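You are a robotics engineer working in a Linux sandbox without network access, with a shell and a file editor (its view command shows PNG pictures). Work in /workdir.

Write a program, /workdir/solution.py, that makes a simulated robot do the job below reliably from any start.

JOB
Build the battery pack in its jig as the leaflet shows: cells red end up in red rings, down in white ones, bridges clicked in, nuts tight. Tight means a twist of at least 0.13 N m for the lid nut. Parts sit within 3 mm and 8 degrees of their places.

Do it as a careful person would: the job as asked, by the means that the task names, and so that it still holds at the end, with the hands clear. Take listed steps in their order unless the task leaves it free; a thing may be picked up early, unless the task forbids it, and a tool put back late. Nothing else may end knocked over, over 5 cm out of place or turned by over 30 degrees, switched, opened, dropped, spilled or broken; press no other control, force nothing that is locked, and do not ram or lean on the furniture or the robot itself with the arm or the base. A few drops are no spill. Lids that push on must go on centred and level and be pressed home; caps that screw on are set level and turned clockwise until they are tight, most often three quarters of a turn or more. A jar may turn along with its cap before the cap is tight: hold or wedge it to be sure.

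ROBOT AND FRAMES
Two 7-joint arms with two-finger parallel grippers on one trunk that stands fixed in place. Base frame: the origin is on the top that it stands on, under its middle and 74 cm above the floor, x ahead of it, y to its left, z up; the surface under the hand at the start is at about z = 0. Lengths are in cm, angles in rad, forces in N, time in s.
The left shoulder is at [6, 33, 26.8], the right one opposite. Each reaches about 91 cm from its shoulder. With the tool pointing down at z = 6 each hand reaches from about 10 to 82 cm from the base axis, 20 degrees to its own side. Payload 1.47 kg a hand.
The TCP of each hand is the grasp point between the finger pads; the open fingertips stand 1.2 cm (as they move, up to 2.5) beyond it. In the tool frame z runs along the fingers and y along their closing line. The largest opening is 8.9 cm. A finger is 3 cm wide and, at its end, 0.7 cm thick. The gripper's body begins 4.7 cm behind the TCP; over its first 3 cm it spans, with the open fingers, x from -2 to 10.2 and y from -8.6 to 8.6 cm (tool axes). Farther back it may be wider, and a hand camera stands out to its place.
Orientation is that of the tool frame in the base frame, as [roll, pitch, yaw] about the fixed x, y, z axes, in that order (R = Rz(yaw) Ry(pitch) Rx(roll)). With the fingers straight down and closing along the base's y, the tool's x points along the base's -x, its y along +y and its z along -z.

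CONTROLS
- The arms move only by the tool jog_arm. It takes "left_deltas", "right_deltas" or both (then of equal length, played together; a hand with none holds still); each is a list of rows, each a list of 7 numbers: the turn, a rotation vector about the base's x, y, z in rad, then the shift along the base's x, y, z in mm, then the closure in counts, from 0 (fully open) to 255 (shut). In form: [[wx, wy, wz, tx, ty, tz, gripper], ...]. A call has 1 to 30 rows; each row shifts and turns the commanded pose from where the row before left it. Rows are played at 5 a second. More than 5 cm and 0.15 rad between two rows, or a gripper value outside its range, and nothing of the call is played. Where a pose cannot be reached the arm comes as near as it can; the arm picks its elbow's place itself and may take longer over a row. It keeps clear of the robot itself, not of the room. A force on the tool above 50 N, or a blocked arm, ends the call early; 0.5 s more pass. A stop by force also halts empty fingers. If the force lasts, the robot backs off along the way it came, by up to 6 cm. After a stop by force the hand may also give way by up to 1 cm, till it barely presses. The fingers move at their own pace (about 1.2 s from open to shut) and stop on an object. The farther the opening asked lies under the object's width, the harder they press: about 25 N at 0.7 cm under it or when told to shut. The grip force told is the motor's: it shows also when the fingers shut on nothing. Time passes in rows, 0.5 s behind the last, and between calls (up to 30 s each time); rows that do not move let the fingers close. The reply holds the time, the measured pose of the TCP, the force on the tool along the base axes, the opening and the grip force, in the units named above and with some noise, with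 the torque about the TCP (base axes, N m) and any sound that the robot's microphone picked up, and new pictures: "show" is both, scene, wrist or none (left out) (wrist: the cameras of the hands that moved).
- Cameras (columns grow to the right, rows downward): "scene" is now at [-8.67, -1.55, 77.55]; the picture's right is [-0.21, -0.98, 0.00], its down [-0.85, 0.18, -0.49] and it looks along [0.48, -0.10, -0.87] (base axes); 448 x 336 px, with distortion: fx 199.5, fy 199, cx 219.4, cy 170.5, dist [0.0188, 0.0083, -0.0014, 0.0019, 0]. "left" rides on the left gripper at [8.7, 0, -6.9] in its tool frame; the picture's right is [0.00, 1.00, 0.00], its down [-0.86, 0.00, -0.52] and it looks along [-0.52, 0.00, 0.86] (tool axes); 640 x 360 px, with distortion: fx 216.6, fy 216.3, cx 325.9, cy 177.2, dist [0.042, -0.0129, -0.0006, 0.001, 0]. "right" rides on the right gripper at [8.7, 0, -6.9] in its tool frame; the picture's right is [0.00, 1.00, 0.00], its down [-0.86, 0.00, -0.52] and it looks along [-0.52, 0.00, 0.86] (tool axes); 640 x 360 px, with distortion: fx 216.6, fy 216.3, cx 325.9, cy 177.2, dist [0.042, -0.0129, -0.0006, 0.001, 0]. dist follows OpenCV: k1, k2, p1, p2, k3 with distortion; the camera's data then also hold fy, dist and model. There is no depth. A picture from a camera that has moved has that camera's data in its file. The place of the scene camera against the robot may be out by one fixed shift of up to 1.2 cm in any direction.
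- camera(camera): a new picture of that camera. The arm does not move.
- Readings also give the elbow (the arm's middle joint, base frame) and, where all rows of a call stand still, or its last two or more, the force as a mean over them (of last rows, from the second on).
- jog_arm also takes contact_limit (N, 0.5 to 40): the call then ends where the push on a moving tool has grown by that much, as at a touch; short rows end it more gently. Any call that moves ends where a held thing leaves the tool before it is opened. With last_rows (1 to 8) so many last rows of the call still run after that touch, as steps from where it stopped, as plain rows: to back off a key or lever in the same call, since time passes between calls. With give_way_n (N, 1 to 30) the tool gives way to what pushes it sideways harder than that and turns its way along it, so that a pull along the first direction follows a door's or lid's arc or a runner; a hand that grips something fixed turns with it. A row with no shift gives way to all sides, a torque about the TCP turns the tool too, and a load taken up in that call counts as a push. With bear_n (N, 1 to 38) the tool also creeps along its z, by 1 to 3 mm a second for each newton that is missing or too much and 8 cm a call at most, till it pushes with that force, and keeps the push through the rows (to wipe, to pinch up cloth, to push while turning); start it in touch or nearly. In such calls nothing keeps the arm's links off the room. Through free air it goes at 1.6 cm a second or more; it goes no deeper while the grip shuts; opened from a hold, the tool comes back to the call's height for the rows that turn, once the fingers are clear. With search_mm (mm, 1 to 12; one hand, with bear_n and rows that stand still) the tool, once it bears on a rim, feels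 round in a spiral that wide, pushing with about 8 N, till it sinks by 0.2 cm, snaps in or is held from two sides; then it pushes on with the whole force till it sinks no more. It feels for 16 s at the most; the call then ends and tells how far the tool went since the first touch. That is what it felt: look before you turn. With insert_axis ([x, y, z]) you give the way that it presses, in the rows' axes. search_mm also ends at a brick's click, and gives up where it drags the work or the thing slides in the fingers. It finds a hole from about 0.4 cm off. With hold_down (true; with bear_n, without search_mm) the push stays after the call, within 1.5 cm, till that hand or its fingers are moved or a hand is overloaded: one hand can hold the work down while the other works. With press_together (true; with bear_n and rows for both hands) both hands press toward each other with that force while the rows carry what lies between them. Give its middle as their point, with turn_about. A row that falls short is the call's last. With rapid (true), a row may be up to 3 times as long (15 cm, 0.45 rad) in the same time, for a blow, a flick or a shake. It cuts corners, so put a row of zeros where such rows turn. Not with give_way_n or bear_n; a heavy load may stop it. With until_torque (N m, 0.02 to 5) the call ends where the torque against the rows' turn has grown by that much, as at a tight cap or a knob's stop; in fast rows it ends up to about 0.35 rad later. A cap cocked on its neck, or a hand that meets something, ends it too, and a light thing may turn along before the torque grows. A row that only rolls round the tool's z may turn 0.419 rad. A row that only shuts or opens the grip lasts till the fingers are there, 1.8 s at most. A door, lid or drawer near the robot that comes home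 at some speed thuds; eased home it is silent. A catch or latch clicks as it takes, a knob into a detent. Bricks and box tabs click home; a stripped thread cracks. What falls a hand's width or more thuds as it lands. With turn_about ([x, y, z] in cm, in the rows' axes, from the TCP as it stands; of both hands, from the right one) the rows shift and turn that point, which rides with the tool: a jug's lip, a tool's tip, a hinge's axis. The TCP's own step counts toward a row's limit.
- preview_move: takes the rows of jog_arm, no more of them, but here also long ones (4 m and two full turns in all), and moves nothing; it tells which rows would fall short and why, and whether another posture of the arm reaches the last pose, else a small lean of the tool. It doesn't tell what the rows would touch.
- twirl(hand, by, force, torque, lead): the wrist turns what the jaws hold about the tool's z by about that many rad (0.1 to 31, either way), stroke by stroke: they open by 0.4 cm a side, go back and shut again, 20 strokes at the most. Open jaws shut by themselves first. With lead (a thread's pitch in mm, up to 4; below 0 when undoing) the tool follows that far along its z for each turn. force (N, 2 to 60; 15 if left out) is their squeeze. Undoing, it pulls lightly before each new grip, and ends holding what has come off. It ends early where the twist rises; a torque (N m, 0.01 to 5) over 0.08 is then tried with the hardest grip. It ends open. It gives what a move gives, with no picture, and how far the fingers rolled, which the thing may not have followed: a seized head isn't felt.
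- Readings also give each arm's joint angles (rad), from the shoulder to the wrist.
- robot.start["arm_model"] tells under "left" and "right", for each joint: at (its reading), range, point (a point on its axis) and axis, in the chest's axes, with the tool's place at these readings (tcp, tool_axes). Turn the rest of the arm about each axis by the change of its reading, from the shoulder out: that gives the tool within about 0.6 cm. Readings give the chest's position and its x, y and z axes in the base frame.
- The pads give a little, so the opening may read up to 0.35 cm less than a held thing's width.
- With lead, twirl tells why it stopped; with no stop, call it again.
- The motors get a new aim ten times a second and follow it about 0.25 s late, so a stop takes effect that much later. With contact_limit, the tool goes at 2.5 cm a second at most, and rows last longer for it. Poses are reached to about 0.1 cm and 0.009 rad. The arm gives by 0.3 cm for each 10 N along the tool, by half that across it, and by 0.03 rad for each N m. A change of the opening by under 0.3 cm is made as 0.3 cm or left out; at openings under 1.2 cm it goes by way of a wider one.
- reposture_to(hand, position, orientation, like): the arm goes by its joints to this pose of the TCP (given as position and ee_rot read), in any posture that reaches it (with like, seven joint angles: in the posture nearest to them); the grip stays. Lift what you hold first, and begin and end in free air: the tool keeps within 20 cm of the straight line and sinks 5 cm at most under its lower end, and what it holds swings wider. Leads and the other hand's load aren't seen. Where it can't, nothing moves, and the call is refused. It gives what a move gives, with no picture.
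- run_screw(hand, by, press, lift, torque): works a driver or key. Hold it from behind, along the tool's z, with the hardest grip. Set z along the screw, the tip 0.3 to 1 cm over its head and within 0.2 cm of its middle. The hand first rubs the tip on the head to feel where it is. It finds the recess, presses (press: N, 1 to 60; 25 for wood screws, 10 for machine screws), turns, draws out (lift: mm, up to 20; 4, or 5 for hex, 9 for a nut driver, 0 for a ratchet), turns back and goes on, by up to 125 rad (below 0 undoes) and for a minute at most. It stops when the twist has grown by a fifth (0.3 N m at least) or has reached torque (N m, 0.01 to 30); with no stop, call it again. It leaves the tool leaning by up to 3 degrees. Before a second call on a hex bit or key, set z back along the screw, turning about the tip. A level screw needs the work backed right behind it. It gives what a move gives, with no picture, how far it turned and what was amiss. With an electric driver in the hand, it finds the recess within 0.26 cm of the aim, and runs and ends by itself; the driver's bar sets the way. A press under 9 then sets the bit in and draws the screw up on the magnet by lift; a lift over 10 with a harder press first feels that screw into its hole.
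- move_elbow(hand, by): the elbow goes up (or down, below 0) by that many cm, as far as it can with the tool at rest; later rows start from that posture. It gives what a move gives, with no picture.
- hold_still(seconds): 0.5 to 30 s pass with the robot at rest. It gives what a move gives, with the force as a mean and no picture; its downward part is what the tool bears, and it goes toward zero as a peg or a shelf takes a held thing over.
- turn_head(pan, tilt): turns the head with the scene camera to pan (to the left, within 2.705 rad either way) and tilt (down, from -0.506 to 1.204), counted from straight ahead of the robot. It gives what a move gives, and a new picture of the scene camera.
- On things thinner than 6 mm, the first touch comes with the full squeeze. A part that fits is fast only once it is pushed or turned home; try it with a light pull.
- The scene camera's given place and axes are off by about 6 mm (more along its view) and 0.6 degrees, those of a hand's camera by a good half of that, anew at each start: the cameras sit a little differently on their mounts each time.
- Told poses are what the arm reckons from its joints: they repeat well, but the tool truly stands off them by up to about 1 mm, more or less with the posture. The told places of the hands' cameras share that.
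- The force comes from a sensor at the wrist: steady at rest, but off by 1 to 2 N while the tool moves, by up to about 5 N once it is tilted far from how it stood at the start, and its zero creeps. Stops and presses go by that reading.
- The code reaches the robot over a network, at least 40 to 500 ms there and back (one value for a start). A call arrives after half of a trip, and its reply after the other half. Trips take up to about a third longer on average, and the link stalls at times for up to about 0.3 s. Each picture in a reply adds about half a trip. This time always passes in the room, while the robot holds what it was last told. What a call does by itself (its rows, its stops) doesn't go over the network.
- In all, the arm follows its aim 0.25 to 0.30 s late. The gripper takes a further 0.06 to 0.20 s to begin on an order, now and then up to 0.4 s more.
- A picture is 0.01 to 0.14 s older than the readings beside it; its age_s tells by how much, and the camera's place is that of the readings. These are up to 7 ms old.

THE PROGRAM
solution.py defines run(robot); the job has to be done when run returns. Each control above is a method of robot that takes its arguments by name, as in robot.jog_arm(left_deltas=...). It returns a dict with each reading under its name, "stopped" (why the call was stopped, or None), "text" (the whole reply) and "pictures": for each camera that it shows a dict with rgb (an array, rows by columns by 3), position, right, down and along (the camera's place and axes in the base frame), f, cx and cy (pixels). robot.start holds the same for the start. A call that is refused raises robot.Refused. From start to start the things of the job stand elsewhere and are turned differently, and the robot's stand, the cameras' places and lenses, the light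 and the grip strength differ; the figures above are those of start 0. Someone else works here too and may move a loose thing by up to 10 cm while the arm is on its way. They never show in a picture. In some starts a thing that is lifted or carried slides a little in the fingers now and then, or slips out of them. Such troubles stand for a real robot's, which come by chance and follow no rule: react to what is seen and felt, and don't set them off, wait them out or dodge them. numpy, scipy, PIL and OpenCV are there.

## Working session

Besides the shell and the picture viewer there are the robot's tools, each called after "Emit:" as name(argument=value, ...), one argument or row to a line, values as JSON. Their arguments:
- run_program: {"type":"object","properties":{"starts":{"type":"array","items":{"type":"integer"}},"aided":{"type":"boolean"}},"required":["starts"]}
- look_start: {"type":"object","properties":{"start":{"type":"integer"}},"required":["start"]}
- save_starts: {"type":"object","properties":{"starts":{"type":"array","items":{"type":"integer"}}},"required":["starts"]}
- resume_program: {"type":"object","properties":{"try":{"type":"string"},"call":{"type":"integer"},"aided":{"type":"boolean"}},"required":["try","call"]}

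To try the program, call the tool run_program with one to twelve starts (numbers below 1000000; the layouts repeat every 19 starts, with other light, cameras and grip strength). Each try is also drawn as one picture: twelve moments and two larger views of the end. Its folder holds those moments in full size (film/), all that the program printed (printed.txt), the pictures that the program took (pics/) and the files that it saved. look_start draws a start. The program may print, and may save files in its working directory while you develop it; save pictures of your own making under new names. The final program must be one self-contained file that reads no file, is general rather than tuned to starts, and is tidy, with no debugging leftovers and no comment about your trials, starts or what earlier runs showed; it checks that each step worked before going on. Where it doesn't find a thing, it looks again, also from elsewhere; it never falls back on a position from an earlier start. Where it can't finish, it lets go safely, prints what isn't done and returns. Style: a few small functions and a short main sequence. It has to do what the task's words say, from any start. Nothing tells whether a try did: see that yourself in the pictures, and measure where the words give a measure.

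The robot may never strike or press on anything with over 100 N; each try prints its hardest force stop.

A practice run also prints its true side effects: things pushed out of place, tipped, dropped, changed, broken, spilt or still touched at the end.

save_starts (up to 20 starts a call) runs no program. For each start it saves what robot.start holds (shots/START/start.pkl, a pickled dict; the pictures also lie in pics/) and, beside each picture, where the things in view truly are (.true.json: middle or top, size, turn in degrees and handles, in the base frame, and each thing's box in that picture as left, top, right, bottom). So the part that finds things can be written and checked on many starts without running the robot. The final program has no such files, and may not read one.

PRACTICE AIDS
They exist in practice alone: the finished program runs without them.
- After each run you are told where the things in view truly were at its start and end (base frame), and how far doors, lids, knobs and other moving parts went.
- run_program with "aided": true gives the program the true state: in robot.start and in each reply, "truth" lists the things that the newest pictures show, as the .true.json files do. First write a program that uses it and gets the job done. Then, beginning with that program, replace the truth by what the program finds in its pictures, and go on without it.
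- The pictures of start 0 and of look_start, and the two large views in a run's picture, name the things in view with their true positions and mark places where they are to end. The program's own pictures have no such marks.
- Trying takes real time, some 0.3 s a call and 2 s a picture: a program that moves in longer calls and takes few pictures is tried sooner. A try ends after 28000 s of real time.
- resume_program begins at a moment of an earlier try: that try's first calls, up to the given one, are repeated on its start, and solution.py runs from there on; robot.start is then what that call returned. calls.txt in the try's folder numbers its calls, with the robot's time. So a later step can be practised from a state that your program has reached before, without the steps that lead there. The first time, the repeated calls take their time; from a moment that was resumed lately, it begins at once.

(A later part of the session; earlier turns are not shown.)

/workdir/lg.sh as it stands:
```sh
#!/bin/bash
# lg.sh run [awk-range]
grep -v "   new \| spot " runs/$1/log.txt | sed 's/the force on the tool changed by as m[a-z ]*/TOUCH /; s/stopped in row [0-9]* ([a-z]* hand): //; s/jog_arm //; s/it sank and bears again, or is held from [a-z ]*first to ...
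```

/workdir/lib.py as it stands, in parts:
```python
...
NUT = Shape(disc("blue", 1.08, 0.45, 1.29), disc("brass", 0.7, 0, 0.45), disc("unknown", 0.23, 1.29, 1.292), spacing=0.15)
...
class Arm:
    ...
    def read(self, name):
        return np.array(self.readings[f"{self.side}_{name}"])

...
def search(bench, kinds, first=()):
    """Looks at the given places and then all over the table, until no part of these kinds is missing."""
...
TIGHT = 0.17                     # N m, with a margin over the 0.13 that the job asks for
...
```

Emit:
run_program(
  starts=[59,60,73,74,75,66,67,72,61,65,57,69],
  aided=true,
)

```text
start 59: the program ran to its end; ended at 959 s after 243 calls; force stops 0; side effects: none; picture: runs/015_start59/film.png
truly, at the start (base frame, cm): pack cell middle [19.0, 24.9, 0.9], turned 0.0 degrees; pack cell middle [22.3, 7.5, 4.1], turned -90.0 degrees; pack cell middle [22.3, 3.0, 4.1], turned -90.0 degrees; pack cell middle [27.8, 12.0, 4.1], turned -90.0 degrees; pack cell middle [27.8, 7.5, 4.1], turned -90.0 degrees; pack cell middle [27.8, 3.0, 4.1], turned -90.0 degrees; upper cell holder middle [37.4, 18.3, 2.1], turned -98.0 degrees; protection board middle [29.5, -38.3, 1.9], turned 93.0 degrees; pack lid middle [36.5, -26.5, 1.5], turned -90.0 degrees; contact bridge middle [19.9, -22.8, 1.5], turned -166.0 degrees; contact bridge middle [8.8, -13.7, 0.7], turned 134.0 degrees; contact bridge middle [24.4, -37.0, 1.5], turned 77.0 degrees; lid nut middle [34.6, -1.2, 1.5], turned -77.0 degrees; lid nut middle [35.1, -16.2, 1.5], turned -151.0 degrees; battery pack leaflet middle [55.8, -6.2, 13.3], turned -97.0 degrees; lower cell holder middle [28.5, -9.5, 6.1], turned -90.0 degrees
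truly, at the end (base frame, cm): pack cell middle [26.7, -12.1, 4.5], turned -88.0 degrees; pack cell middle [30.3, -12.1, 4.5], turned -107.0 degrees; upper cell holder middle [28.5, -9.5, 8.0], turned -91.0 degrees; protection board middle [28.5, -9.4, 10.3], turned -91.0 degrees; pack lid middle [28.5, -9.4, 10.1], turned -91.0 degrees; contact bridge middle [28.5, -9.5, 8.4], turned -90.0 degrees; contact bridge middle [28.5, -12.1, 8.5], turned 90.0 degrees; contact bridge middle [28.5, -6.9, 8.4], turned -90.0 degrees; lid nut middle [28.5, -4.3, 11.4], turned 9.0 degrees; lid nut middle [28.5, -14.7, 11.6], turned -147.0 degrees; red work t-shirt middle [27.7, -56.2, 4.4], its own corners (two of the hem, then the upper outer ends) [[18.3, -57.0, 0.3], [28.7, -54.4, 0.2], [19.6, -68.7, 1.2], [20.9, -50.3, 0.1]], the middle of its top edge [38.6, -59.4, 0.4], 12% lying open; yellow bench cloth middle [48.8, 59.5, 2.4], its own corners [[55.2, 62.3, 0.2], [55.7, 53.5, 2.1], [42.9, 52.1, 1.4], [55.3, 70.6, 0.1]], 17% lying open
Trying again: the arm fell short of a pose.
Trying again: the arm fell short of a pose.
Trying again: stopped in row 5 (right hand): the held thing left the tool; the commanded pose is now the measured one.
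The pack is built.
real 1841 built 14

start 60: the program ran to its end; ended at 1240 s after 276 calls; force stops 0; side effects: none; picture: runs/015_start60/film.png
truly, at the start (base frame, cm): pack cell middle [11.5, 19.0, 0.9], turned 89.0 degrees; pack cell middle [22.3, 12.5, 4.1], turned -90.0 degrees; pack cell middle [22.3, 8.0, 4.1], turned -90.0 degrees; pack cell middle [27.8, 17.0, 4.1], turned -90.0 degrees; pack cell middle [27.8, 12.5, 4.1], turned -90.0 degrees; pack cell middle [27.8, 8.0, 4.1], turned -90.0 degrees; upper cell holder middle [33.8, 16.3, 2.1], turned 87.0 degrees; protection board middle [29.0, -20.2, 2.5], turned 15.0 degrees; pack lid middle [36.5, -30.9, 1.4], turned -91.0 degrees; contact bridge middle [21.8, -29.3, 1.5], turned -16.0 degrees; contact bridge middle [17.4, -11.5, 1.3], turned -87.0 degrees; contact bridge middle [22.4, -1.5, 1.5], turned 27.0 degrees; lid nut middle [38.1, -11.2, 1.5], turned -26.0 degrees; lid nut middle [34.3, -2.7, 1.5], turned 159.0 degrees; battery pack leaflet middle [54.5, -1.7, 13.3], turned -85.0 degrees; lower cell holder middle [28.5, -4.5, 6.1], turned -90.0 degrees
truly, at the end (base frame, cm): pack cell middle [30.2, -4.5, 4.5], turned 68.0 degrees; pack cell middle [30.2, -1.9, 4.4], turned -85.0 degrees; pack cell middle [26.8, -4.5, 4.5], turned -90.0 degrees; pack cell middle [26.8, -7.1, 4.5], turned -106.0 degrees; pack cell middle [30.3, -7.1, 4.5], turned -103.0 degrees; upper cell holder middle [28.5, -4.5, 8.1], turned 90.0 degrees; protection board middle [28.6, -4.4, 10.5], turned -90.0 degrees; pack lid middle [28.5, -4.4, 10.3], turned -90.0 degrees; contact bridge middle [28.5, -1.9, 8.4], turned 89.0 degrees; contact bridge middle [28.5, -4.5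, 8.6], turned -90.0 degrees; contact bridge middle [28.5, -7.1, 8.8], turned 90.0 degrees; lid nut middle [28.5, 0.7, 11.4], turned 8.0 degrees; lid nut middle [20.7, -19.8, 1.9], turned 51.0 degrees; red work t-shirt middle [27.7, -51.2, 4.4], its own corners (two of the hem, then the upper outer ends) [[18.3, -52.0, 0.3], [28.7, -49.4, 0.2], [19.6, -63.7, 1.2], [20.9, -45.3, 0.1]], the middle of its top edge [38.6, -54.4, 0.4], 12% lying open; yellow bench cloth middle [48.8, 64.5, 2.4], its own corners [[55.2, 67.3, 0.2], [55.7, 58.5, 2.1], [42.9, 57.1, 1.4], [55.3, 75.6, 0.1]], 17% lying open
Trying again: a bridge did not click in.
Trying again: a pose is out of reach.
Trying again: reposture_to was refused: it found no way there; nothing moved.
Trying again: the fingers missed a nut.
Trying again: a nut did not get tight.
Trying again: a nut did not get tight.
Trying again: the arm fell short of a pose.
Trying again: the arm fell short of a pose.
Trying again: the arm fell short of a pose.
Trying again: the arm fell short of a pose.
Trying again: the arm fell short of a pose.
Trying again: the arm fell short of a pose.
Trying again: the arm fell short of a pose.
Stopped because a nut could not be fitted. Not fitted: nut.
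real 2431 built 13

start 73: the program ran to its end; ended at 1505 s after 303 calls; force stops 5, the hardest at 74 N; side effects: none; picture: runs/015_start73/film.png
truly, at the start (base frame, cm): pack cell middle [20.0, 26.6, 4.1], turned -64.0 degrees; pack cell middle [22.3, 22.5, 4.1], turned -90.0 degrees; pack cell middle [22.3, 18.0, 4.1], turned -90.0 degrees; pack cell middle [27.8, 27.0, 4.1], turned -90.0 degrees; pack cell middle [27.8, 22.5, 4.1], turned -90.0 degrees; pack cell middle [27.8, 18.0, 4.1], turned -90.0 degrees; upper cell holder middle [15.8, 11.2, 2.0], turned -171.0 degrees; protection board middle [29.3, -16.6, 2.8], turned -91.0 degrees; pack lid middle [36.5, -11.5, 1.5], turned -90.0 degrees; contact bridge middle [14.7, -13.9, 0.7], turned 19.0 degrees; contact bridge middle [25.9, -6.6, 1.5], turned -60.0 degrees; contact bridge middle [18.7, -20.3, 1.5], turned -41.0 degrees; lid nut middle [40.3, 8.1, 1.5], turned -93.0 degrees; lid nut middle [36.7, 2.9, 1.5], turned -90.0 degrees; battery pack leaflet middle [57.2, 4.4, 13.3], turned -93.0 degrees; lower cell holder middle [28.5, 5.5, 6.1], turned -90.0 degrees
truly, at the end (base frame, cm): pack cell middle [30.3, 5.4, 4.5], turned -127.0 degrees; pack cell middle [26.8, 2.8, 4.5], turned -2.0 degrees; pack cell middle [30.2, 2.8, 4.5], turned 24.0 degrees; upper cell holder middle [28.5, 5.5, 8.2], turned 90.0 degrees; protection board middle [28.5, 5.6, 10.6], turned -90.0 degrees; pack lid middle [28.5, 5.5, 10.4], turned -90.0 degrees; lid nut middle [28.5, 10.7, 11.4], turned 146.0 degrees; lid nut middle [28.5, 1.4, 12.1], turned 90.0 degrees; red work t-shirt middle [27.7, -41.2, 4.4], its own corners (two of the hem, then the upper outer ends) [[18.3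, -42.0, 0.3], [28.7, -39.4, 0.2], [19.6, -53.7, 1.2], [20.9, -35.3, 0.1]], the middle of its top edge [38.6, -44.4, 0.4], 12% lying open; yellow bench cloth middle [48.8, 74.5, 2.4], its own corners [[55.2, 77.3, 0.2], [55.7, 68.5, 2.1], [42.9, 67.1, 1.4], [55.3, 85.6, 0.1]], 17% lying open
Trying again: the arm fell short of a pose.
Trying again: the arm fell short of a pose.
Trying again: a nut did not get tight.
Trying again: a nut did not get tight.
Trying again: a nut did not get tight.
Trying again: a nut is not where it was.
Trying again: no nut was found.
Trying again: stopped (right hand): the force on the tool passed its limit at 54 N (the readings are from after the stop); the commanded pose is now the measured one.
Trying again: stopped (right hand): the force on the tool passed its limit at 58 N (the readings are from after the stop); the commanded pose is now the measured one.
Trying again: stopped (right hand): the force on the tool passed its limit at 74 N (the readings are from after the stop); the commanded pose is now the measured one.
Trying again: stopped (right hand): the force on the tool passed its limit at 52 N (the readings are from after the stop); the commanded pose is now the measured one.
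Trying again: stopped (right hand): the force on the tool passed its limit at 58 N (the readings are from after the stop); the commanded pose is now the measured one.
Stopped because a nut could not be fitted. Not fitted: nut.
real 2973 built 13

start 74: the program ran to its end; ended at 1616 s after 442 calls; force stops 0; side effects: none; picture: runs/015_start74/film.png
truly, at the start (base frame, cm): pack cell middle [14.4, 9.5, 3.3], turned 157.0 degrees; pack cell middle [27.3, 7.5, 4.1], turned -90.0 degrees; pack cell middle [27.3, 3.0, 4.1], turned -90.0 degrees; pack cell middle [32.8, 12.0, 4.1], turned -90.0 degrees; pack cell middle [32.8, 7.5, 4.1], turned -90.0 degrees; pack cell middle [32.8, 3.0, 4.1], turned -90.0 degrees; upper cell holder middle [40.6, 13.4, 2.1], turned 109.0 degrees; protection board middle [34.3, -26.5, 2.9], turned -90.0 degrees; pack lid middle [43.4, -32.5, 1.5], turned -80.0 degrees; contact bridge middle [24.9, -11.0, 1.5], turned -50.0 degrees; contact bridge middle [27.9, -32.3, 1.5], turned -45.0 degrees; contact bridge middle [19.3, -30.2, 0.7], turned -157.0 degrees; lid nut middle [39.6, -3.8, 1.5], turned 153.0 degrees; lid nut middle [41.4, -18.0, 1.5], turned 30.0 degrees; battery pack leaflet middle [60.5, -8.1, 13.3], turned -90.0 degrees; lower cell holder middle [33.5, -9.5, 6.1], turned -90.0 degrees
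truly, at the end (base frame, cm): pack cell middle [35.3, -9.6, 4.5], turned 159.0 degrees; pack cell middle [31.8, -12.2, 4.5], turned -90.0 degrees; pack cell middle [35.3, -7.0, 4.4], turned -85.0 degrees; pack cell middle [31.8, -9.6, 4.5], turned -86.0 degrees; pack cell middle [35.3, -12.1, 4.5], turned -103.0 degrees; upper cell holder middle [33.5, -9.5, 8.2], turned 90.0 degrees; protection board middle [33.5, -9.4, 10.6], turned -90.0 degrees; pack lid middle [33.5, -9.5, 10.4], turned -90.0 degrees; contact bridge middle [33.5, -12.1, 8.9], turned -90.0 degrees; lid nut middle [42.6, 5.5, 1.5], turned 153.0 degrees; lid nut middle [33.5, -4.3, 11.4], turned -59.0 degrees; red work t-shirt middle [32.7, -56.2, 4.4], its own corners (two of the hem, then the upper outer ends) [[23.3, -57.0, 0.3], [33.7, -54.4, 0.2], [24.6, -68.7, 1.2], [25.9, -50.3, 0.1]], the middle of its top edge [43.6, -59.4, 0.4], 12% lying open
Trying again: a nut did not go into its place.
Trying again: a nut did not go into its place.
Trying again: a nut did not go into its place.
Trying again: a nut did not go into its place.
Trying again: a nut did not go into its place.
Trying again: a nut did not go into its place.
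Trying again: a nut did not go into its place.
Trying again: a nut did not go into its place.
Trying again: a nut did not go into its place.
Stopped because a nut could not be fitted. Not fitted: nut.
real 3424 built 13

start 75: the program ran to its end; ended at 1327 s after 298 calls; force stops 0; side effects: none; picture: runs/015_start75/film.png
truly, at the start (base frame, cm): pack cell middle [26.3, 30.3, 4.1], turned 65.0 degrees; pack cell middle [27.3, 17.5, 4.1], turned -90.0 degrees; pack cell middle [27.3, 13.0, 4.1], turned -90.0 degrees; pack cell middle [32.8, 22.0, 4.1], turned -90.0 degrees; pack cell middle [32.8, 17.5, 4.1], turned -90.0 degrees; pack cell middle [32.8, 13.0, 4.1], turned -90.0 degrees; upper cell holder middle [42.1, 15.4, 2.1], turned 127.0 degrees; protection board middle [34.3, -16.5, 2.9], turned -90.0 degrees; pack lid middle [41.5, -16.5, 1.5], turned -90.0 degrees; contact bridge middle [14.5, -14.0, 0.7], turned -29.0 degrees; contact bridge middle [20.0, -0.5, 0.7], turned -179.0 degrees; contact bridge middle [21.8, -23.9, 1.2], turned -68.0 degrees; lid nut middle [43.0, 2.7, 1.5], turned 86.0 degrees; lid nut middle [42.9, -5.3, 1.5], turned -56.0 degrees; lower cell holder middle [33.5, 0.5, 6.1], turned -90.0 degrees; battery assembly jig middle [33.5, 0.5, 1.1], turned -90.0 degrees
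truly, at the end (base frame, cm): upper cell holder middle [33.5, 0.5, 8.2], turned 90.0 degrees; protection board middle [33.5, 0.7, 10.5], turned -90.0 degrees; pack lid middle [33.5, 0.6, 10.3], turned -90.0 degrees; contact bridge middle [33.5, -2.0, 8.8], turned -90.0 degrees; lid nut middle [33.5, 5.7, 11.4], turned -52.0 degrees; red work t-shirt middle [32.7, -46.2, 4.4], its own corners (two of the hem, then the upper outer ends) [[23.3, -47.0, 0.3], [33.7, -44.4, 0.2], [24.6, -58.7, 1.2], [25.9, -40.3, 0.1]], the middle of its top edge [43.6, -49.4, 0.4], 12% lying open
Trying again: there is no way to take a bridge.
Trying again: a nut did not get tight.
Trying again: there is no way to take a nut.
Trying again: there is no way to take a nut.
Trying again: a nut is not where it was.
Trying again: a nut is not where it was.
Trying again: there is no way to take a nut.
Trying again: there is no way to take a nut.
Trying again: there is no way to take a nut.
Trying again: a nut is not where it was.
Trying again: a nut is not where it was.
Stopped because a nut could not be fitted. Not fitted: nut.
real 2443 built 13

start 66: the program ran to its end; ended at 515 s after 155 calls; force stops 0; side effects: none; picture: runs/015_start66/film.png
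truly, at the start (base frame, cm): pack cell middle [7.5, 18.0, 3.3], turned 131.0 degrees; pack cell middle [22.3, 12.5, 4.1], turned -90.0 degrees; pack cell middle [22.3, 8.0, 4.1], turned -90.0 degrees; pack cell middle [27.8, 17.0, 4.1], turned -90.0 degrees; pack cell middle [27.8, 12.5, 4.1], turned -90.0 degrees; pack cell middle [27.8, 8.0, 4.1], turned -90.0 degrees; upper cell holder middle [38.8, 12.8, 2.1], turned 83.0 degrees; protection board middle [26.8, -23.7, 2.7], turned 79.0 degrees; pack lid middle [38.4, -25.7, 1.5], turned 71.0 degrees; contact bridge middle [19.6, -9.7, 1.5], turned 12.0 degrees; contact bridge middle [1.3, -20.4, 0.7], turned -73.0 degrees; contact bridge middle [22.8, -3.2, 1.5], turned 174.0 degrees; lid nut middle [41.2, -7.1, 1.0], turned 5.0 degrees; lid nut middle [34.9, -5.5, 1.5], turned -101.0 degrees; battery pack leaflet middle [57.9, -9.0, 13.3], turned -90.0 degrees; lower cell holder middle [28.5, -4.5, 6.1], turned -90.0 degrees
truly, at the end (base frame, cm): pack cell middle [30.3, -4.5, 4.5], turned 101.0 degrees; pack cell middle [26.8, -7.1, 4.5], turned -92.0 degrees; pack cell middle [30.3, -1.9, 4.5], turned -89.0 degrees; pack cell middle [26.8, -4.5, 4.5], turned -90.0 degrees; pack cell middle [26.8, -1.9, 4.5], turned -105.0 degrees; pack cell middle [30.3, -7.1, 4.5], turned -106.0 degrees; upper cell holder middle [28.5, -4.5, 8.0], turned 90.0 degrees; protection board middle [26.8, -23.7, 2.7], turned 79.0 degrees; pack lid middle [38.4, -25.7, 1.5], turned 71.0 degrees; contact bridge middle [19.6, -9.7, 1.5], turned 12.0 degrees; contact bridge middle [1.3, -20.4, 0.7], turned -73.0 degrees; contact bridge middle [22.8, -3.2, 1.5], turned 174.0 degrees; lid nut middle [41.2, -7.1, 1.0], turned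 5.0 degrees; lid nut middle [34.9, -5.5, 1.5], turned -101.0 degrees; red work t-shirt middle [27.7, -51.2, 4.4], its own corners (two of the hem, then the upper outer ends) [[18.3, -52.0, 0.3], [28.7, -49.4, 0.2], [19.6, -63.7, 1.2], [20.9, -45.3, 0.1]], the middle of its top edge [38.6, -54.4, 0.4], 12% lying open; yellow bench cloth middle [48.8, 64.5, 2.4], its own corners [[55.2, 67.3, 0.2], [55.7, 58.5, 2.1], [42.9, 57.1, 1.4], [55.3, 75.6, 0.1]], 17% lying open
Trying again: a bridge is not where it was.
Trying again: a bridge is not where it was.
Trying again: a bridge is not where it was.
Trying again: a bridge is not where it was.
Trying again: a bridge is not where it was.
Trying again: a bridge is not where it was.
Trying again: a bridge is not where it was.
Trying again: a bridge is not where it was.
Trying again: a bridge is not where it was.
Trying again: a bridge is not where it was.
Stopped because a bridge could not be fitted. Not fitted: lid, board, bridge, nut.
real 989 built 7

start 67: the program ran to its end; ended at 1828 s after 340 calls; force stops 0; side effects: none; picture: runs/015_start67/film.png
truly, at the start (base frame, cm): pack cell middle [21.1, 23.9, 4.1], turned -75.0 degrees; pack cell middle [22.3, 12.5, 4.1], turned -90.0 degrees; pack cell middle [22.3, 8.0, 4.1], turned -90.0 degrees; pack cell middle [27.8, 17.0, 4.1], turned -90.0 degrees; pack cell middle [27.8, 12.5, 4.1], turned -90.0 degrees; pack cell middle [27.8, 8.0, 4.1], turned -90.0 degrees; upper cell holder middle [38.1, 23.0, 2.1], turned 166.0 degrees; protection board middle [28.0, -23.8, 2.9], turned 69.0 degrees; pack lid middle [37.7, -23.5, 1.5], turned -76.0 degrees; contact bridge middle [17.5, -26.5, 1.3], turned 109.0 degrees; contact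 bridge middle [6.9, -20.1, 0.7], turned -80.0 degrees; contact bridge middle [19.8, -5.2, 1.5], turned -103.0 degrees; lid nut middle [36.7, -1.9, 1.5], turned -90.0 degrees; lid nut middle [36.7, -7.1, 1.5], turned -90.0 degrees; battery pack leaflet middle [55.5, -5.1, 13.3], turned -90.0 degrees; lower cell holder middle [28.5, -4.5, 6.1], turned -90.0 degrees
truly, at the end (base frame, cm): pack cell middle [30.3, -4.6, 4.5], turned 44.0 degrees; pack cell middle [26.8, -2.0, 4.5], turned -90.0 degrees; pack cell middle [30.3, -2.0, 4.4], turned -81.0 degrees; pack cell middle [26.8, -4.6, 4.5], turned -90.0 degrees; pack cell middle [26.8, -7.2, 4.5], turned -109.0 degrees; pack cell middle [30.2, -7.2, 4.5], turned -88.0 degrees; upper cell holder middle [28.5, -4.5, 8.1], turned -90.0 degrees; protection board middle [28.6, -4.4, 10.5], turned -90.0 degrees; pack lid middle [28.5, -4.5, 10.3], turned -90.0 degrees; contact bridge middle [28.5, -4.5, 8.6], turned -90.0 degrees; contact bridge middle [28.5, -1.9, 8.4], turned -90.0 degrees; lid nut middle [44.9, -18.5, 1.1], turned 0.0 degrees; lid nut middle [28.5, 0.7, 11.4], turned -37.0 degrees; red work t-shirt middle [27.7, -51.2, 4.4], its own corners (two of the hem, then the upper outer ends) [[18.4, -52.0, 0.3], [28.7, -49.4, 0.2], [19.6, -63.7, 1.2], [20.9, -45.3, 0.1]], the middle of its top edge [38.6, -54.4, 0.4], 12% lying open; yellow bench cloth middle [48.7, 64.5, 2.4], its own corners [[55.2, 67.3, 0.2], [55.7, 58.5, 2.1], [42.9, 57.1, 1.4], [55.3, 75.6, 0.1]], 17% lying open
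Trying again: stopped in row 11 (left hand): the held thing left the tool; the commanded pose is now the measured one.
Trying again: a nut did not get tight.
Trying again: a nut did not get tight.
Trying again: a nut did not get tight.
Trying again: a nut did not get tight.
Trying again: a nut did not get tight.
Trying again: a nut is not where it was.
Trying again: a nut is not where it was.
Trying again: a nut is not where it was.
Trying again: a nut is not where it was.
Stopped because a nut could not be fitted. Not fitted: nut.
real 3273 built 13

start 72: the program ran to its end; ended at 1989 s after 343 calls; force stops 0; side effects: none; picture: runs/015_start72/film.png
truly, at the start (base frame, cm): pack cell middle [25.3, 15.5, 4.1], turned -46.0 degrees; pack cell middle [27.3, 7.5, 4.1], turned -90.0 degrees; pack cell middle [27.3, 3.0, 4.1], turned -90.0 degrees; pack cell middle [32.8, 12.0, 4.1], turned -90.0 degrees; pack cell middle [35.4, 7.2, 4.1], turned -84.0 degrees; pack cell middle [32.8, 3.0, 4.1], turned -90.0 degrees; upper cell holder middle [40.6, 17.6, 2.1], turned -93.0 degrees; protection board middle [32.8, -38.7, 1.9], turned 83.0 degrees; pack lid middle [44.0, -31.3, 1.5], turned 89.0 degrees; contact bridge middle [23.7, -36.9, 1.5], turned -103.0 degrees; contact bridge middle [15.3, -14.9, 0.7], turned 95.0 degrees; contact bridge middle [30.2, -26.1, 1.5], turned 17.0 degrees; lid nut middle [46.4, -9.6, 1.0], turned 65.0 degrees; lid nut middle [39.3, -13.3, 1.5], turned 9.0 degrees; lower cell holder middle [33.5, -9.5, 6.1], turned -90.0 degrees; battery assembly jig middle [33.5, -9.5, 1.1], turned -90.0 degrees
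truly, at the end (base frame, cm): pack cell middle [31.8, -12.2, 4.5], turned -50.0 degrees; pack cell middle [31.8, -7.0, 4.5], turned -91.0 degrees; pack cell middle [35.3, -7.0, 4.4], turned -89.0 degrees; pack cell middle [31.8, -9.6, 4.5], turned -90.0 degrees; pack cell middle [35.3, -9.6, 4.4], turned -92.0 degrees; pack cell middle [35.3, -12.2, 4.5], turned -106.0 degrees; upper cell holder middle [33.6, -9.6, 8.0], turned -90.0 degrees; protection board middle [33.6, -9.6, 10.3], turned -91.0 degrees; pack lid middle [33.6, -9.6, 10.1], turned -90.0 degrees; contact bridge middle [33.6, -12.2, 8.5], turned 89.0 degrees; contact bridge middle [33.6, -9.6, 8.4], turned 89.0 degrees; contact bridge middle [33.6, -7.0, 8.4], turned 90.0 degrees; lid nut middle [33.6, -14.8, 11.5], turned -136.0 degrees; lid nut middle [33.6, -4.4, 11.4], turned -174.0 degrees; red work t-shirt middle [32.7, -56.2, 4.4], its own corners (two of the hem, then the upper outer ends) [[23.4, -57.0, 0.3], [33.7, -54.4, 0.2], [24.6, -68.7, 1.2], [25.9, -50.3, 0.1]], the middle of its top edge [43.6, -59.3, 0.4], 12% lying open
Trying again: a nut did not go into its place.
Trying again: a nut did not go into its place.
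Trying again: a nut did not go into its place.
Trying again: a nut did not get tight.
Trying again: a nut did not get tight.
Trying again: a nut did not get tight.
Trying again: a nut did not get tight.
The pack is built.
real 4786 built 14

start 61: the program ran to its end; ended at 1749 s after 472 calls; force stops 0; side effects: none; picture: runs/015_start61/film.png
truly, at the start (base frame, cm): pack cell middle [21.8, 30.5, 4.1], turned -81.0 degrees; pack cell middle [22.3, 22.5, 4.1], turned -90.0 degrees; pack cell middle [22.3, 18.0, 4.1], turned -90.0 degrees; pack cell middle [27.8, 27.0, 4.1], turned -90.0 degrees; pack cell middle [27.8, 22.5, 4.1], turned -90.0 degrees; pack cell middle [27.8, 18.0, 4.1], turned -90.0 degrees; upper cell holder middle [35.7, 23.5, 2.1], turned -90.0 degrees; protection board middle [29.3, -11.5, 2.9], turned -90.0 degrees; pack lid middle [36.5, -11.5, 1.5], turned -90.0 degrees; contact bridge middle [16.0, -4.0, 1.2], turned -138.0 degrees; contact bridge middle [19.6, 2.9, 1.5], turned 178.0 degrees; contact bridge middle [15.7, -19.3, 1.2], turned 122.0 degrees; lid nut middle [34.9, 8.4, 1.5], turned 149.0 degrees; lid nut middle [34.8, -0.7, 1.5], turned 75.0 degrees; battery pack leaflet middle [57.3, 3.8, 13.3], turned -88.0 degrees; lower cell holder middle [28.5, 5.5, 6.1], turned -90.0 degrees
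truly, at the end (base frame, cm): pack cell middle [30.3, 5.4, 4.5], turned -171.0 degrees; pack cell middle [26.8, 2.8, 4.5], turned -1.0 degrees; pack cell middle [30.3, 2.8, 4.5], turned -122.0 degrees; pack cell middle [30.3, 8.0, 4.4], turned -103.0 degrees; pack cell middle [26.8, 5.4, 4.5], turned -91.0 degrees; upper cell holder middle [28.6, 5.4, 8.1], turned -90.0 degrees; protection board middle [28.5, 5.5, 10.6], turned -89.0 degrees; pack lid middle [28.6, 5.5, 10.5], turned -90.0 degrees; contact bridge middle [28.9, 2.5, 9.1], turned -81.0 degrees; contact bridge middle [28.6, 8.0, 8.4], turned 90.0 degrees; contact bridge middle [28.6, 5.4, 8.5], turned 90.0 degrees; lid nut middle [37.5, -6.4, 1.5], turned 134.0 degrees; lid nut middle [28.6, 10.6, 11.5], turned 15.0 degrees; red work t-shirt middle [27.7, -41.2, 4.4], its own corners (two of the hem, then the upper outer ends) [[18.4, -42.0, 0.3], [28.7, -39.4, 0.2], [19.6, -53.7, 1.2], [20.9, -35.3, 0.1]], the middle of its top edge [38.6, -44.4, 0.4], 12% lying open; yellow bench cloth middle [48.7, 74.5, 2.4], its own corners [[55.2, 77.3, 0.2], [55.7, 68.5, 2.1], [42.9, 67.1, 1.4], [55.3, 85.6, 0.1]], 17% lying open
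Trying again: the arm fell short of a pose.
Trying again: the arm fell short of a pose.
Trying again: stopped in row 6 (left hand): the held thing left the tool; the commanded pose is now the measured one.
Trying again: stopped in row 4 (left hand): the held thing left the tool; the commanded pose is now the measured one.
Trying again: a nut did not go into its place.
Trying again: a nut did not go into its place.
Trying again: a nut did not go into its place.
Trying again: a nut did not go into its place.
Trying again: a nut did not go into its place.
Trying again: a nut did not go into its place.
Trying again: a nut did not go into its place.
Trying again: a nut did not go into its place.
Trying again: a nut did not go into its place.
Stopped because a nut could not be fitted. Not fitted: nut.
real 3766 built 13

start 65: the program ran to its end; ended at 1482 s after 253 calls; force stops 2, the hardest at 60 N; side effects: none; picture: runs/015_start65/film.png
truly, at the start (base frame, cm): pack cell middle [19.0, 9.5, 4.1], turned -30.0 degrees; pack cell middle [22.3, 2.5, 4.1], turned -90.0 degrees; pack cell middle [22.3, -2.0, 4.1], turned -90.0 degrees; pack cell middle [27.8, 7.0, 4.1], turned -90.0 degrees; pack cell middle [27.8, 2.5, 4.1], turned -90.0 degrees; pack cell middle [27.8, -2.0, 4.1], turned -90.0 degrees; upper cell holder middle [35.0, 13.8, 2.1], turned -165.0 degrees; protection board middle [29.3, -31.5, 2.9], turned -90.0 degrees; pack lid middle [38.7, -38.5, 1.5], turned 75.0 degrees; contact bridge middle [17.1, -18.6, 1.5], turned 14.0 degrees; contact bridge middle [20.1, -42.2, 1.5], turned -14.0 degrees; contact bridge middle [21.0, -29.7, 1.5], turned 83.0 degrees; lid nut middle [34.5, -9.0, 1.5], turned -169.0 degrees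; lid nut middle [35.1, -15.3, 1.5], turned 140.0 degrees; battery pack leaflet middle [55.0, -7.0, 13.3], turned -86.0 degrees; lower cell holder middle [28.5, -14.5, 6.1], turned -90.0 degrees
truly, at the end (base frame, cm): pack cell middle [30.3, -14.6, 4.4], turned -30.0 degrees; pack cell middle [30.3, -12.0, 4.4], turned -93.0 degrees; pack cell middle [26.7, -17.2, 4.5], turned -106.0 degrees; pack cell middle [30.3, -17.2, 4.5], turned -106.0 degrees; upper cell holder middle [28.5, -14.5, 8.0], turned 90.0 degrees; protection board middle [28.5, -14.5, 10.3], turned -91.0 degrees; pack lid middle [28.5, -14.6, 10.2], turned -91.0 degrees; contact bridge middle [28.6, -11.9, 8.4], turned 89.0 degrees; contact bridge middle [28.5, -17.1, 8.5], turned 90.0 degrees; contact bridge middle [28.5, -14.5, 8.4], turned 90.0 degrees; lid nut middle [28.5, -19.7, 11.6], turned 139.0 degrees; lid nut middle [28.5, -9.3, 11.4], turned -80.0 degrees; red work t-shirt middle [27.7, -61.2, 4.4], its own corners (two of the hem, then the upper outer ends) [[18.4, -62.0, 0.3], [28.7, -59.4, 0.2], [19.6, -73.7, 1.2], [20.9, -55.3, 0.1]], the middle of its top edge [38.6, -64.4, 0.4], 12% lying open
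Trying again: stopped in row 19 (left hand): the force on the tool passed its limit at 60 N (the readings are from after the stop); the commanded pose is now the measured one.
Trying again: stopped (left hand): the force on the tool passed its limit at 50 N (the readings are from after the stop); the commanded pose is now the measured one.
Trying again: a nut did not get tight.
Trying again: a nut did not get tight.
Trying again: a nut did not get tight.
The pack is built.
real 3146 built 14

start 57: the program ran to its end; ended at 1560 s after 396 calls; force stops 0; side effects: none; picture: runs/015_start57/film.png
truly, at the start (base frame, cm): pack cell middle [25.2, 19.0, 4.1], turned 61.0 degrees; pack cell middle [27.3, 12.5, 4.1], turned -90.0 degrees; pack cell middle [27.3, 8.0, 4.1], turned -90.0 degrees; pack cell middle [32.8, 17.0, 4.1], turned -90.0 degrees; pack cell middle [32.8, 12.5, 4.1], turned -90.0 degrees; pack cell middle [32.8, 8.0, 4.1], turned -90.0 degrees; upper cell holder middle [39.0, 10.4, 2.1], turned 84.0 degrees; protection board middle [32.3, -31.1, 2.3], turned 76.0 degrees; pack lid middle [43.9, -20.8, 1.5], turned -101.0 degrees; contact bridge middle [31.2, -14.6, 1.5], turned -136.0 degrees; contact bridge middle [22.3, -10.8, 1.5], turned -168.0 degrees; contact bridge middle [24.0, -33.0, 1.5], turned -73.0 degrees; lid nut middle [45.4, -4.5, 1.5], turned -10.0 degrees; lid nut middle [41.7, -7.1, 1.5], turned -90.0 degrees; battery pack leaflet middle [60.8, -7.6, 13.3], turned -86.0 degrees; lower cell holder middle [33.5, -4.5, 6.1], turned -90.0 degrees
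truly, at the end (base frame, cm): pack cell middle [31.8, -7.2, 4.5], turned -92.0 degrees; pack cell middle [35.3, -1.9, 4.4], turned -79.0 degrees; pack cell middle [31.8, -4.6, 4.5], turned -105.0 degrees; pack cell middle [31.8, -2.0, 4.4], turned -102.0 degrees; upper cell holder middle [33.5, -4.5, 8.1], turned 90.0 degrees; protection board middle [33.5, -4.4, 10.5], turned -90.0 degrees; pack lid middle [33.5, -4.5, 10.3], turned -90.0 degrees; lid nut middle [33.5, 0.7, 11.4], turned 49.0 degrees; lid nut middle [34.2, -8.9, 12.0], turned 151.0 degrees; red work t-shirt middle [32.7, -51.2, 4.4], its own corners (two of the hem, then the upper outer ends) [[23.4, -52.0, 0.3], [33.7, -49.4, 0.2], [24.6, -63.7, 1.2], [25.9, -45.3, 0.1]], the middle of its top edge [43.6, -54.3, 0.4], 12% lying open
Trying again: reposture_to was refused: it found no way there; nothing moved.
Trying again: a nut did not get tight.
Trying again: a nut did not get tight.
Trying again: no nut was found.
Trying again: no nut was found.
Trying again: no nut was found.
Trying again: no nut was found.
Trying again: no nut was found.
Trying again: a nut is not where it was.
Trying again: no nut was found.
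Trying again: no nut was found.
Stopped because a nut could not be fitted. Not fitted: nut.
real 2456 built 13

start 69: the program ran to its end; ended at 1326 s after 327 calls; force stops 0; side effects: none; picture: runs/015_start69/film.png
truly, at the start (base frame, cm): pack cell middle [22.0, 18.2, 4.1], turned 107.0 degrees; pack cell middle [22.3, 7.5, 4.1], turned -90.0 degrees; pack cell middle [22.3, 3.0, 4.1], turned -90.0 degrees; pack cell middle [27.8, 12.0, 4.1], turned -90.0 degrees; pack cell middle [27.8, 7.5, 4.1], turned -90.0 degrees; pack cell middle [27.8, 3.0, 4.1], turned -90.0 degrees; upper cell holder middle [37.3, 9.2, 2.1], turned 115.0 degrees; protection board middle [29.3, -26.5, 2.9], turned -90.0 degrees; pack lid middle [38.3, -34.8, 1.5], turned 96.0 degrees; contact bridge middle [19.8, -14.3, 1.5], turned 16.0 degrees; contact bridge middle [7.2, -7.5, 0.7], turned 27.0 degrees; lid nut middle [38.1, -19.6, 1.5], turned -75.0 degrees; lid nut middle [36.6, -25.7, 1.5], turned 165.0 degrees; battery pack leaflet middle [55.2, -21.1, 13.3], turned -88.0 degrees; lower cell holder middle [28.5, -9.5, 6.1], turned -90.0 degrees; red work t-shirt middle [27.7, -56.2, 4.4], its own corners (two of the hem, then the upper outer ends) [[18.4, -57.0, 0.3], [28.7, -54.4, 0.2], [19.6, -68.7, 1.2], [20.9, -50.3, 0.1]], the middle of its top edge [38.6, -59.4, 0.4], 12% lying open
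truly, at the end (base frame, cm): pack cell middle [30.3, -9.5, 4.5], turned 62.0 degrees; pack cell middle [30.3, -6.9, 4.4], turned -90.0 degrees; pack cell middle [30.3, -12.1, 4.5], turned -105.0 degrees; upper cell holder middle [28.5, -9.5, 8.2], turned 90.0 degrees; protection board middle [28.5, -9.3, 10.6], turned -90.0 degrees; pack lid middle [28.5, -9.4, 10.4], turned -90.0 degrees; contact bridge middle [28.5, -9.4, 8.7], turned -91.0 degrees; contact bridge middle [28.5, -6.9, 8.5], turned 89.0 degrees; contact bridge middle [28.5, -12.0, 8.9], turned 89.0 degrees; lid nut middle [33.5, -9.9, 1.9], turned -173.0 degrees; lid nut middle [28.5, -4.3, 11.4], turned 125.0 degrees; battery pack leaflet middle [55.2, -21.1, 13.3], turned -88.0 degrees; red work t-shirt middle [27.7, -56.2, 4.4], its own corners (two of the hem, then the upper outer ends) [[18.4, -57.0, 0.3], [28.7, -54.4, 0.2], [19.6, -68.7, 1.2], [20.9, -50.3, 0.1]], the middle of its top edge [38.6, -59.4, 0.4], 12% lying open; yellow bench cloth middle [48.8, 59.5, 2.4], its own corners [[55.2, 62.3, 0.2], [55.7, 53.5, 2.1], [42.9, 52.1, 1.4], [55.3, 70.6, 0.1]], 17% lying open
Trying again: there is no way to take a bridge.
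Trying again: there is no way to take a bridge.
Trying again: there is no way to take a bridge.
Trying again: there is no way to take a bridge.
Trying again: there is no way to take a bridge.
Trying again: a nut did not get tight.
Trying again: a nut is not where it was.
Trying again: a nut is not where it was.
Trying again: a nut is not where it was.
Trying again: a nut is not where it was.
Trying again: a nut is not where it was.
Trying again: a nut is not where it was.
Trying again: a nut is not where it was.
Trying again: a nut is not where it was.
Trying again: the arm fell short of a pose.
Trying again: reposture_to was refused: it found no way there; nothing moved.
Stopped because a nut could not be fitted. Not fitted: nut.
real 2249 built 13
```

```bash
cd /workdir
for s in 59 65 72; do echo == $s; ./lg.sh 015_start$s | awk '/SEATED True.*lid/{f=1} f' | grep -v "plan\|refresh\|grip\|line_up" | cut -c1-150 | head -14; done
```

```text
== 59
 666.9 #216 SEATED True 0.86 0.98 lid [28.55 -9.45 10.1 ] t0 y-90.1 err [-0.05 -0.05 0. ] t0 y-90.0
 684.5 #223 inspect [-0.01 0.01 0. ] [ 0.01 0.28 -0. ] [0.8, 0.8, 0.1, 0.12] nut [28.6 -4.21 14.13] t0 y-120.2 err [ 0. -0.01 -0.07] t1 y-77.0
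 690.8 #226 right {'cl': 3} TOUCH [28.52 -4.22 13.97] F [0.2 0.2 1.2] w 2.11
 690.8 #226 lower 0.32
 753.0 #227 right twirl {} None [28.57 -4.2 13.64] F [0.1 0.5 0.2] w 3.23
 819.5 #228 right twirl {} the twist at the wrist rose to the torque asked for [28.64 -4.27 13.44] F [0.3 0.3 0.1] w 3.23
 823.8 #230 SEATED True 0.89 0.9 nut [28.55 -4.28 11.45] t0 y-89.8 err [0.05 0.02 0.05] t0 y6.0
 838.6 #235 inspect [-0.01 -0.01 -0. ] [ 0. 0.2 -0. ] [0.74, 0.74, 0.07, 0.09] nut [ 28.59 -14.72 14.1 ] t0 y135.5 err [-0.01 -0.02 -0. ] t1 y-166.0
 843.7 #237 right {'cl': 3} TOUCH [ 28.45 -14.59 14.11] F [0.2 0.3 0.8] w 2.2
 843.7 #237 lower 0.40
 907.3 #238 right twirl {} None [ 28.45 -14.63 13.92] F [0.3 0.2 0.5] w 3.36
 948.7 #239 right twirl {} the twist at the wrist rose to the torque asked for [ 28.49 -14.68 13.82] F [0.3 0.3 0.4] w 3.36
 952.5 #241 SEATED True 0.87 0.91 nut [ 28.44 -14.7 11.45] t0 y-90.2 err [-0.06 0. -0.15] t0 y-147.0
 952.5 #241 recover
== 65
 559.5 #180 SEATED True 0.81 0.99 lid [ 28.52 -14.44 10.1 ] t0 y-90.3 err [0.02 0.06 0. ] t0 y-90.0
 577.3 #185 inspect [-0.01 -0.04 -0. ] [ 0. 0.25 -0. ] [0.63, 0.63, 0.07, 0.11] nut [28.56 -9.27 14.18] t0 y-165.8 err [ 0.06 0.03 -0.02] t0 y155.0
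 586.6 #190 right {'cl': 3} TOUCH [28.56 -9.25 14.02] F [-1. 0.6 0.5] w 2.16
 586.6 #190 lower 0.34
 649.3 #191 right twirl {} None [28.4 -9.26 13.91] F [-1. 0.1 -0.3] w 3.24
 707.2 #192 right twirl {} the twist at the wrist rose to the torque asked for [28.47 -9.24 13.76] F [-0.9 0.5 -0.5] w 3.24
 711.1 #194 SEATED True 0.91 0.89 nut [28.53 -9.26 11.45] t0 y-90.4 err [ 0.03 -0.06 0.05] t0 y-175.0
 729.1 #200 set_down
 737.1 #202 right {'cl': 4} TOUCH [37.64 0.49 4. ] F [-1.5 0. 0.4] w 2.16
 740.9 #204 regain
 740.9 #204 recover
 758.9 #211 inspect [-0.02 0.06 0. ] [0. 0.12 0. ] [0.74, 0.74, 0.07, 0.11] nut [ 28.37 -19.73 14.17] t0 y164.7 err [ 0.07 -0.03 -0.03] t0 y178.0
 764.0 #213 right {'cl': 3} TOUCH [ 28.54 -19.8 14.27] F [-0.8 0.3 0.1] w 2.16
 764.0 #213 lower 0.59
== 72
 440.3 #161 SEATED True 0.87 0.99 lid [33.65 -9.52 10.1 ] t0 y-89.8 err [ 0.05 -0.02 0. ] t0 y-90.0
 457.0 #168 set_down
 465.9 #170 right {'cl': 4} TOUCH [42.04 18.08 3.66] F [ 0.4 -0.3 0.4] w 2.16
 468.9 #172 regain
 468.9 #172 recover
 484.6 #179 inspect [-0.01 0.1 0. ] [ 0. 0.3 -0. ] [0.65, 0.32, 0.12, 0.14] nut [33.58 -4.37 14.14] t0 y-179.8 err [-0.02 0.03 -0.06] t1 y26.0
 488.8 #181 right {'cl': 3} TOUCH [33.57 -4.23 14. ] F [ 0.4 -1.6 0.8] w 2.2
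 488.8 #181 lower 0.29
 551.0 #182 right twirl {} None [33.51 -4.2 13.63] F [ 0. -0.2 0.1] w 3.36
 630.6 #183 right twirl {} None [33.52 -4.22 13.38] F [ 0. -0.4 0.4] w 3.36
 642.4 #184 right twirl {} the twist at the wrist rose to the torque asked for [33.55 -4.2 13.41] F [ 0.2 -0.2 0.1] w 3.28
 645.6 #186 SEATED True 0.85 0.89 nut [33.48 -4.26 11.45] t0 y-89.4 err [-0.02 0.04 0.05] t0 y-46.0
 665.7 #194 set_down
 672.8 #196 right {'cl': 4} TOUCH [42.69 5.5 4.24] F [-0.2 0. 0.4] w 2.2
```

```bash
cd /workdir && grep -A14 "twirl" runs/015_start59/replies.txt | grep -v "^left_\|^chest\|^head\|elbow\|joint" | cut -c1-260 | head -70
```

```text
#227 right twirl {'hand': 'right', 'by': 31, 'lead': 0.7, 'torque': 0.17} clock: 753.0
right_position: [28.57, -4.2, 13.64]
right_ee_rot: [3.127, 0.007, -1.738]
right_ft_force: [0.1, 0.5, 0.2]
right_mean force: [0.25, 0.31, 0.17]
right_moment: [-0.06, 0.03, -0.02]
--
#228 right twirl {'hand': 'right', 'by': 31, 'lead': 0.7, 'torque': 0.17} clock: 819.5
right_position: [28.64, -4.27, 13.44]
right_ee_rot: [-3.136, 0.01, -0.159]
right_ft_force: [0.3, 0.3, 0.1]
right_mean force: [0.26, 0.37, 0.11]
right_moment: [-0.03, 0.05, -0.02]
--
#238 right twirl {'hand': 'right', 'by': 31, 'lead': 0.7, 'torque': 0.17} clock: 907.3
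right_position: [28.45, -14.63, 13.92]
right_ee_rot: [-3.131, 0.005, -0.777]
right_ft_force: [0.3, 0.2, 0.5]
right_mean force: [0.44, 0.23, 0.41]
right_moment: [-0.01, 0.05, -0.01]
--
#239 right twirl {'hand': 'right', 'by': 31, 'lead': 0.7, 'torque': 0.17} clock: 948.7
right_position: [28.49, -14.68, 13.82]
right_ee_rot: [-3.133, 0.012, -1.761]
right_ft_force: [0.3, 0.3, 0.4]
right_mean force: [0.53, 0.46, 0.43]
right_moment: [-0.03, 0.04, -0.02]
```

```bash
cd /workdir && cat > tw.py <<'EOF'
import re,sys,glob
for d in sorted(glob.glob(f'runs/{sys.argv[1]}')):
    t=open(d+'/replies.txt').read(); B=re.split(r'^(?=#\d+ )',t,flags=re.M); out=[]; last=None
    for b in B:
        m=re.match(r'#(\d+) (\w+) (\w+)',b)
        if not m: continue
        z=float(re.search(m[2]+r'_position: \[[^,]*,[^,]*, ([^\]]*)\]',b)[1]); c=float(re.search(r'clock: ([\d.]+)',b)[1])
        if m[3]=='twirl':
            g=lambda k:(re.search(k+r': ([-\d.]+)',b) or [0,'?'])[1]
            out.append(f"#{m[1]}{m[2][0]} {g('fingers rolled')}/{g('strokes')} {z-last[0]:+.2f} {c-last[1]:.0f}s"+(' TIGHT' if 'rose to the torque' in b else ' STOP' if 'stopped' in b else ''))
        last=z,c
    print(d[5:],' | '.join(out[:int(sys.argv[2]) if len(sys.argv)>2 else 99]))
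EOF
python3 tw.py '015*' 6; awk '/^#228 /{f=1} /^#229 /{f=0} f' runs/015_start59/replies.txt | cut -c1-200 | tail -22
```

```text
015_start57 #177l 20.595/7 -0.13 64s | #178l 15.132/7 -0.26 70s TIGHT | #190l 3.84/2 -0.27 21s STOP | #191l 0.0/0 +0.00 2s STOP | #192l 0.0/0 +0.00 2s STOP | #206l 18.5/7 +0.20 62s
015_start59 #227r 18.5/7 -0.33 62s | #228r 10.437/7 -0.20 66s TIGHT | #238r 12.549/7 -0.19 64s | #239r 3.979/6 -0.10 41s TIGHT
015_start60 #209r 17.104/6 -0.30 60s | #210r 12.566/6 -0.14 60s | #211r 0.663/2 -0.04 24s TIGHT | #232r 19.373/7 +0.31 62s | #233r 15.708/6 +0.24 60s | #234r 15.708/6 +0.19 61s
015_start61 #218l 19.722/7 -0.26 64s | #219l 6.318/5 -0.19 46s TIGHT
015_start65 #191r 18.675/7 -0.11 63s | #192r 11.397/6 -0.15 58s TIGHT | #215r 18.5/7 +0.45 62s | #216r 15.708/6 +0.08 60s | #217r 15.708/6 +0.00 60s | #226r 18.5/7 -0.08 62s
015_start66 
015_start67 #223l 19.722/7 -0.20 63s | #224l 10.245/6 -0.18 58s TIGHT | #239l 19.722/7 +0.41 63s | #240l 15.533/6 +0.23 65s | #241l 3.142/2 +0.20 29s STOP | #249l 20.42/7 +0.22 64s
015_start69 #206r 4.363/2 +0.04 23s STOP | #207r 3.142/2 -0.08 20s STOP | #208r 0.0/0 +0.00 2s STOP | #237r 16.93/6 -0.28 60s | #238r 14.015/9 -0.26 87s | #239r 1.466/3 +0.00 17s TIGHT
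015_start72 #182r 18.326/7 -0.37 62s | #183r 13.596/8 -0.25 80s | #184r 0.035/2 +0.03 12s TIGHT | #292r 20.42/7 +0.04 63s | #293r 15.708/6 +0.10 60s | #294r 15.708/6 +0.25 60s
015_start73 #200r 15.882/6 -0.16 60s | #201r 14.608/7 -0.15 69s TIGHT | #214r 17.104/6 +0.17 61s | #215r 15.882/6 +0.15 60s | #216r 15.708/6 +0.30 60s | #224r 18.151/7 +0.02 62s
015_start74 #191r 18.5/7 -0.40 62s | #192r 12.566/6 -0.25 62s | #193r 1.71/4 +0.02 32s TIGHT
015_start75 #202r 18.5/7 -0.24 62s | #203r 11.798/6 -0.13 60s | #204r 0.489/2 -0.04 16s TIGHT | #219r 16.93/6 +0.27 61s | #220r 15.708/6 +0.19 60s | #221r 15.708/6 +0.42 66s
left_ft_force: [0.0, -0.1, 0.2]
left_mean force: [0.12, -0.03, 0.11]
left_moment: [0.0, 0.0, 0.0]
left_gripper_width: 5.47
left_gripper_force: 0.1
left_joint angles: [-0.963, -0.302, -0.026, 1.854, -0.009, 1.599, -0.079]
left_elbow: [3.82, 30.01, 56.29]
right_position: [28.64, -4.27, 13.44]
right_ee_rot: [-3.136, 0.01, -0.159]
right_ft_force: [0.3, 0.3, 0.1]
right_mean force: [0.26, 0.37, 0.11]
right_moment: [-0.03, 0.05, -0.02]
right_gripper_width: 3.23
right_gripper_force: 0.0
right_joint angles: [0.208, -0.267, 0.689, 2.548, 0.248, 0.819, 0.866]
right_elbow: [1.6, -30.49, 56.1]
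chest position: [0.01, 0.0, 26.8]
chest axes: [[1.0, 0.0, 0.0], [0.0, 1.0, 0.0], [0.0, 0.0, 1.0]]
head pan, tilt: [-0.134, 1.155]
fingers rolled: 10.437
strokes: 7
stopped: the twist at the wrist rose to the torque asked for
```

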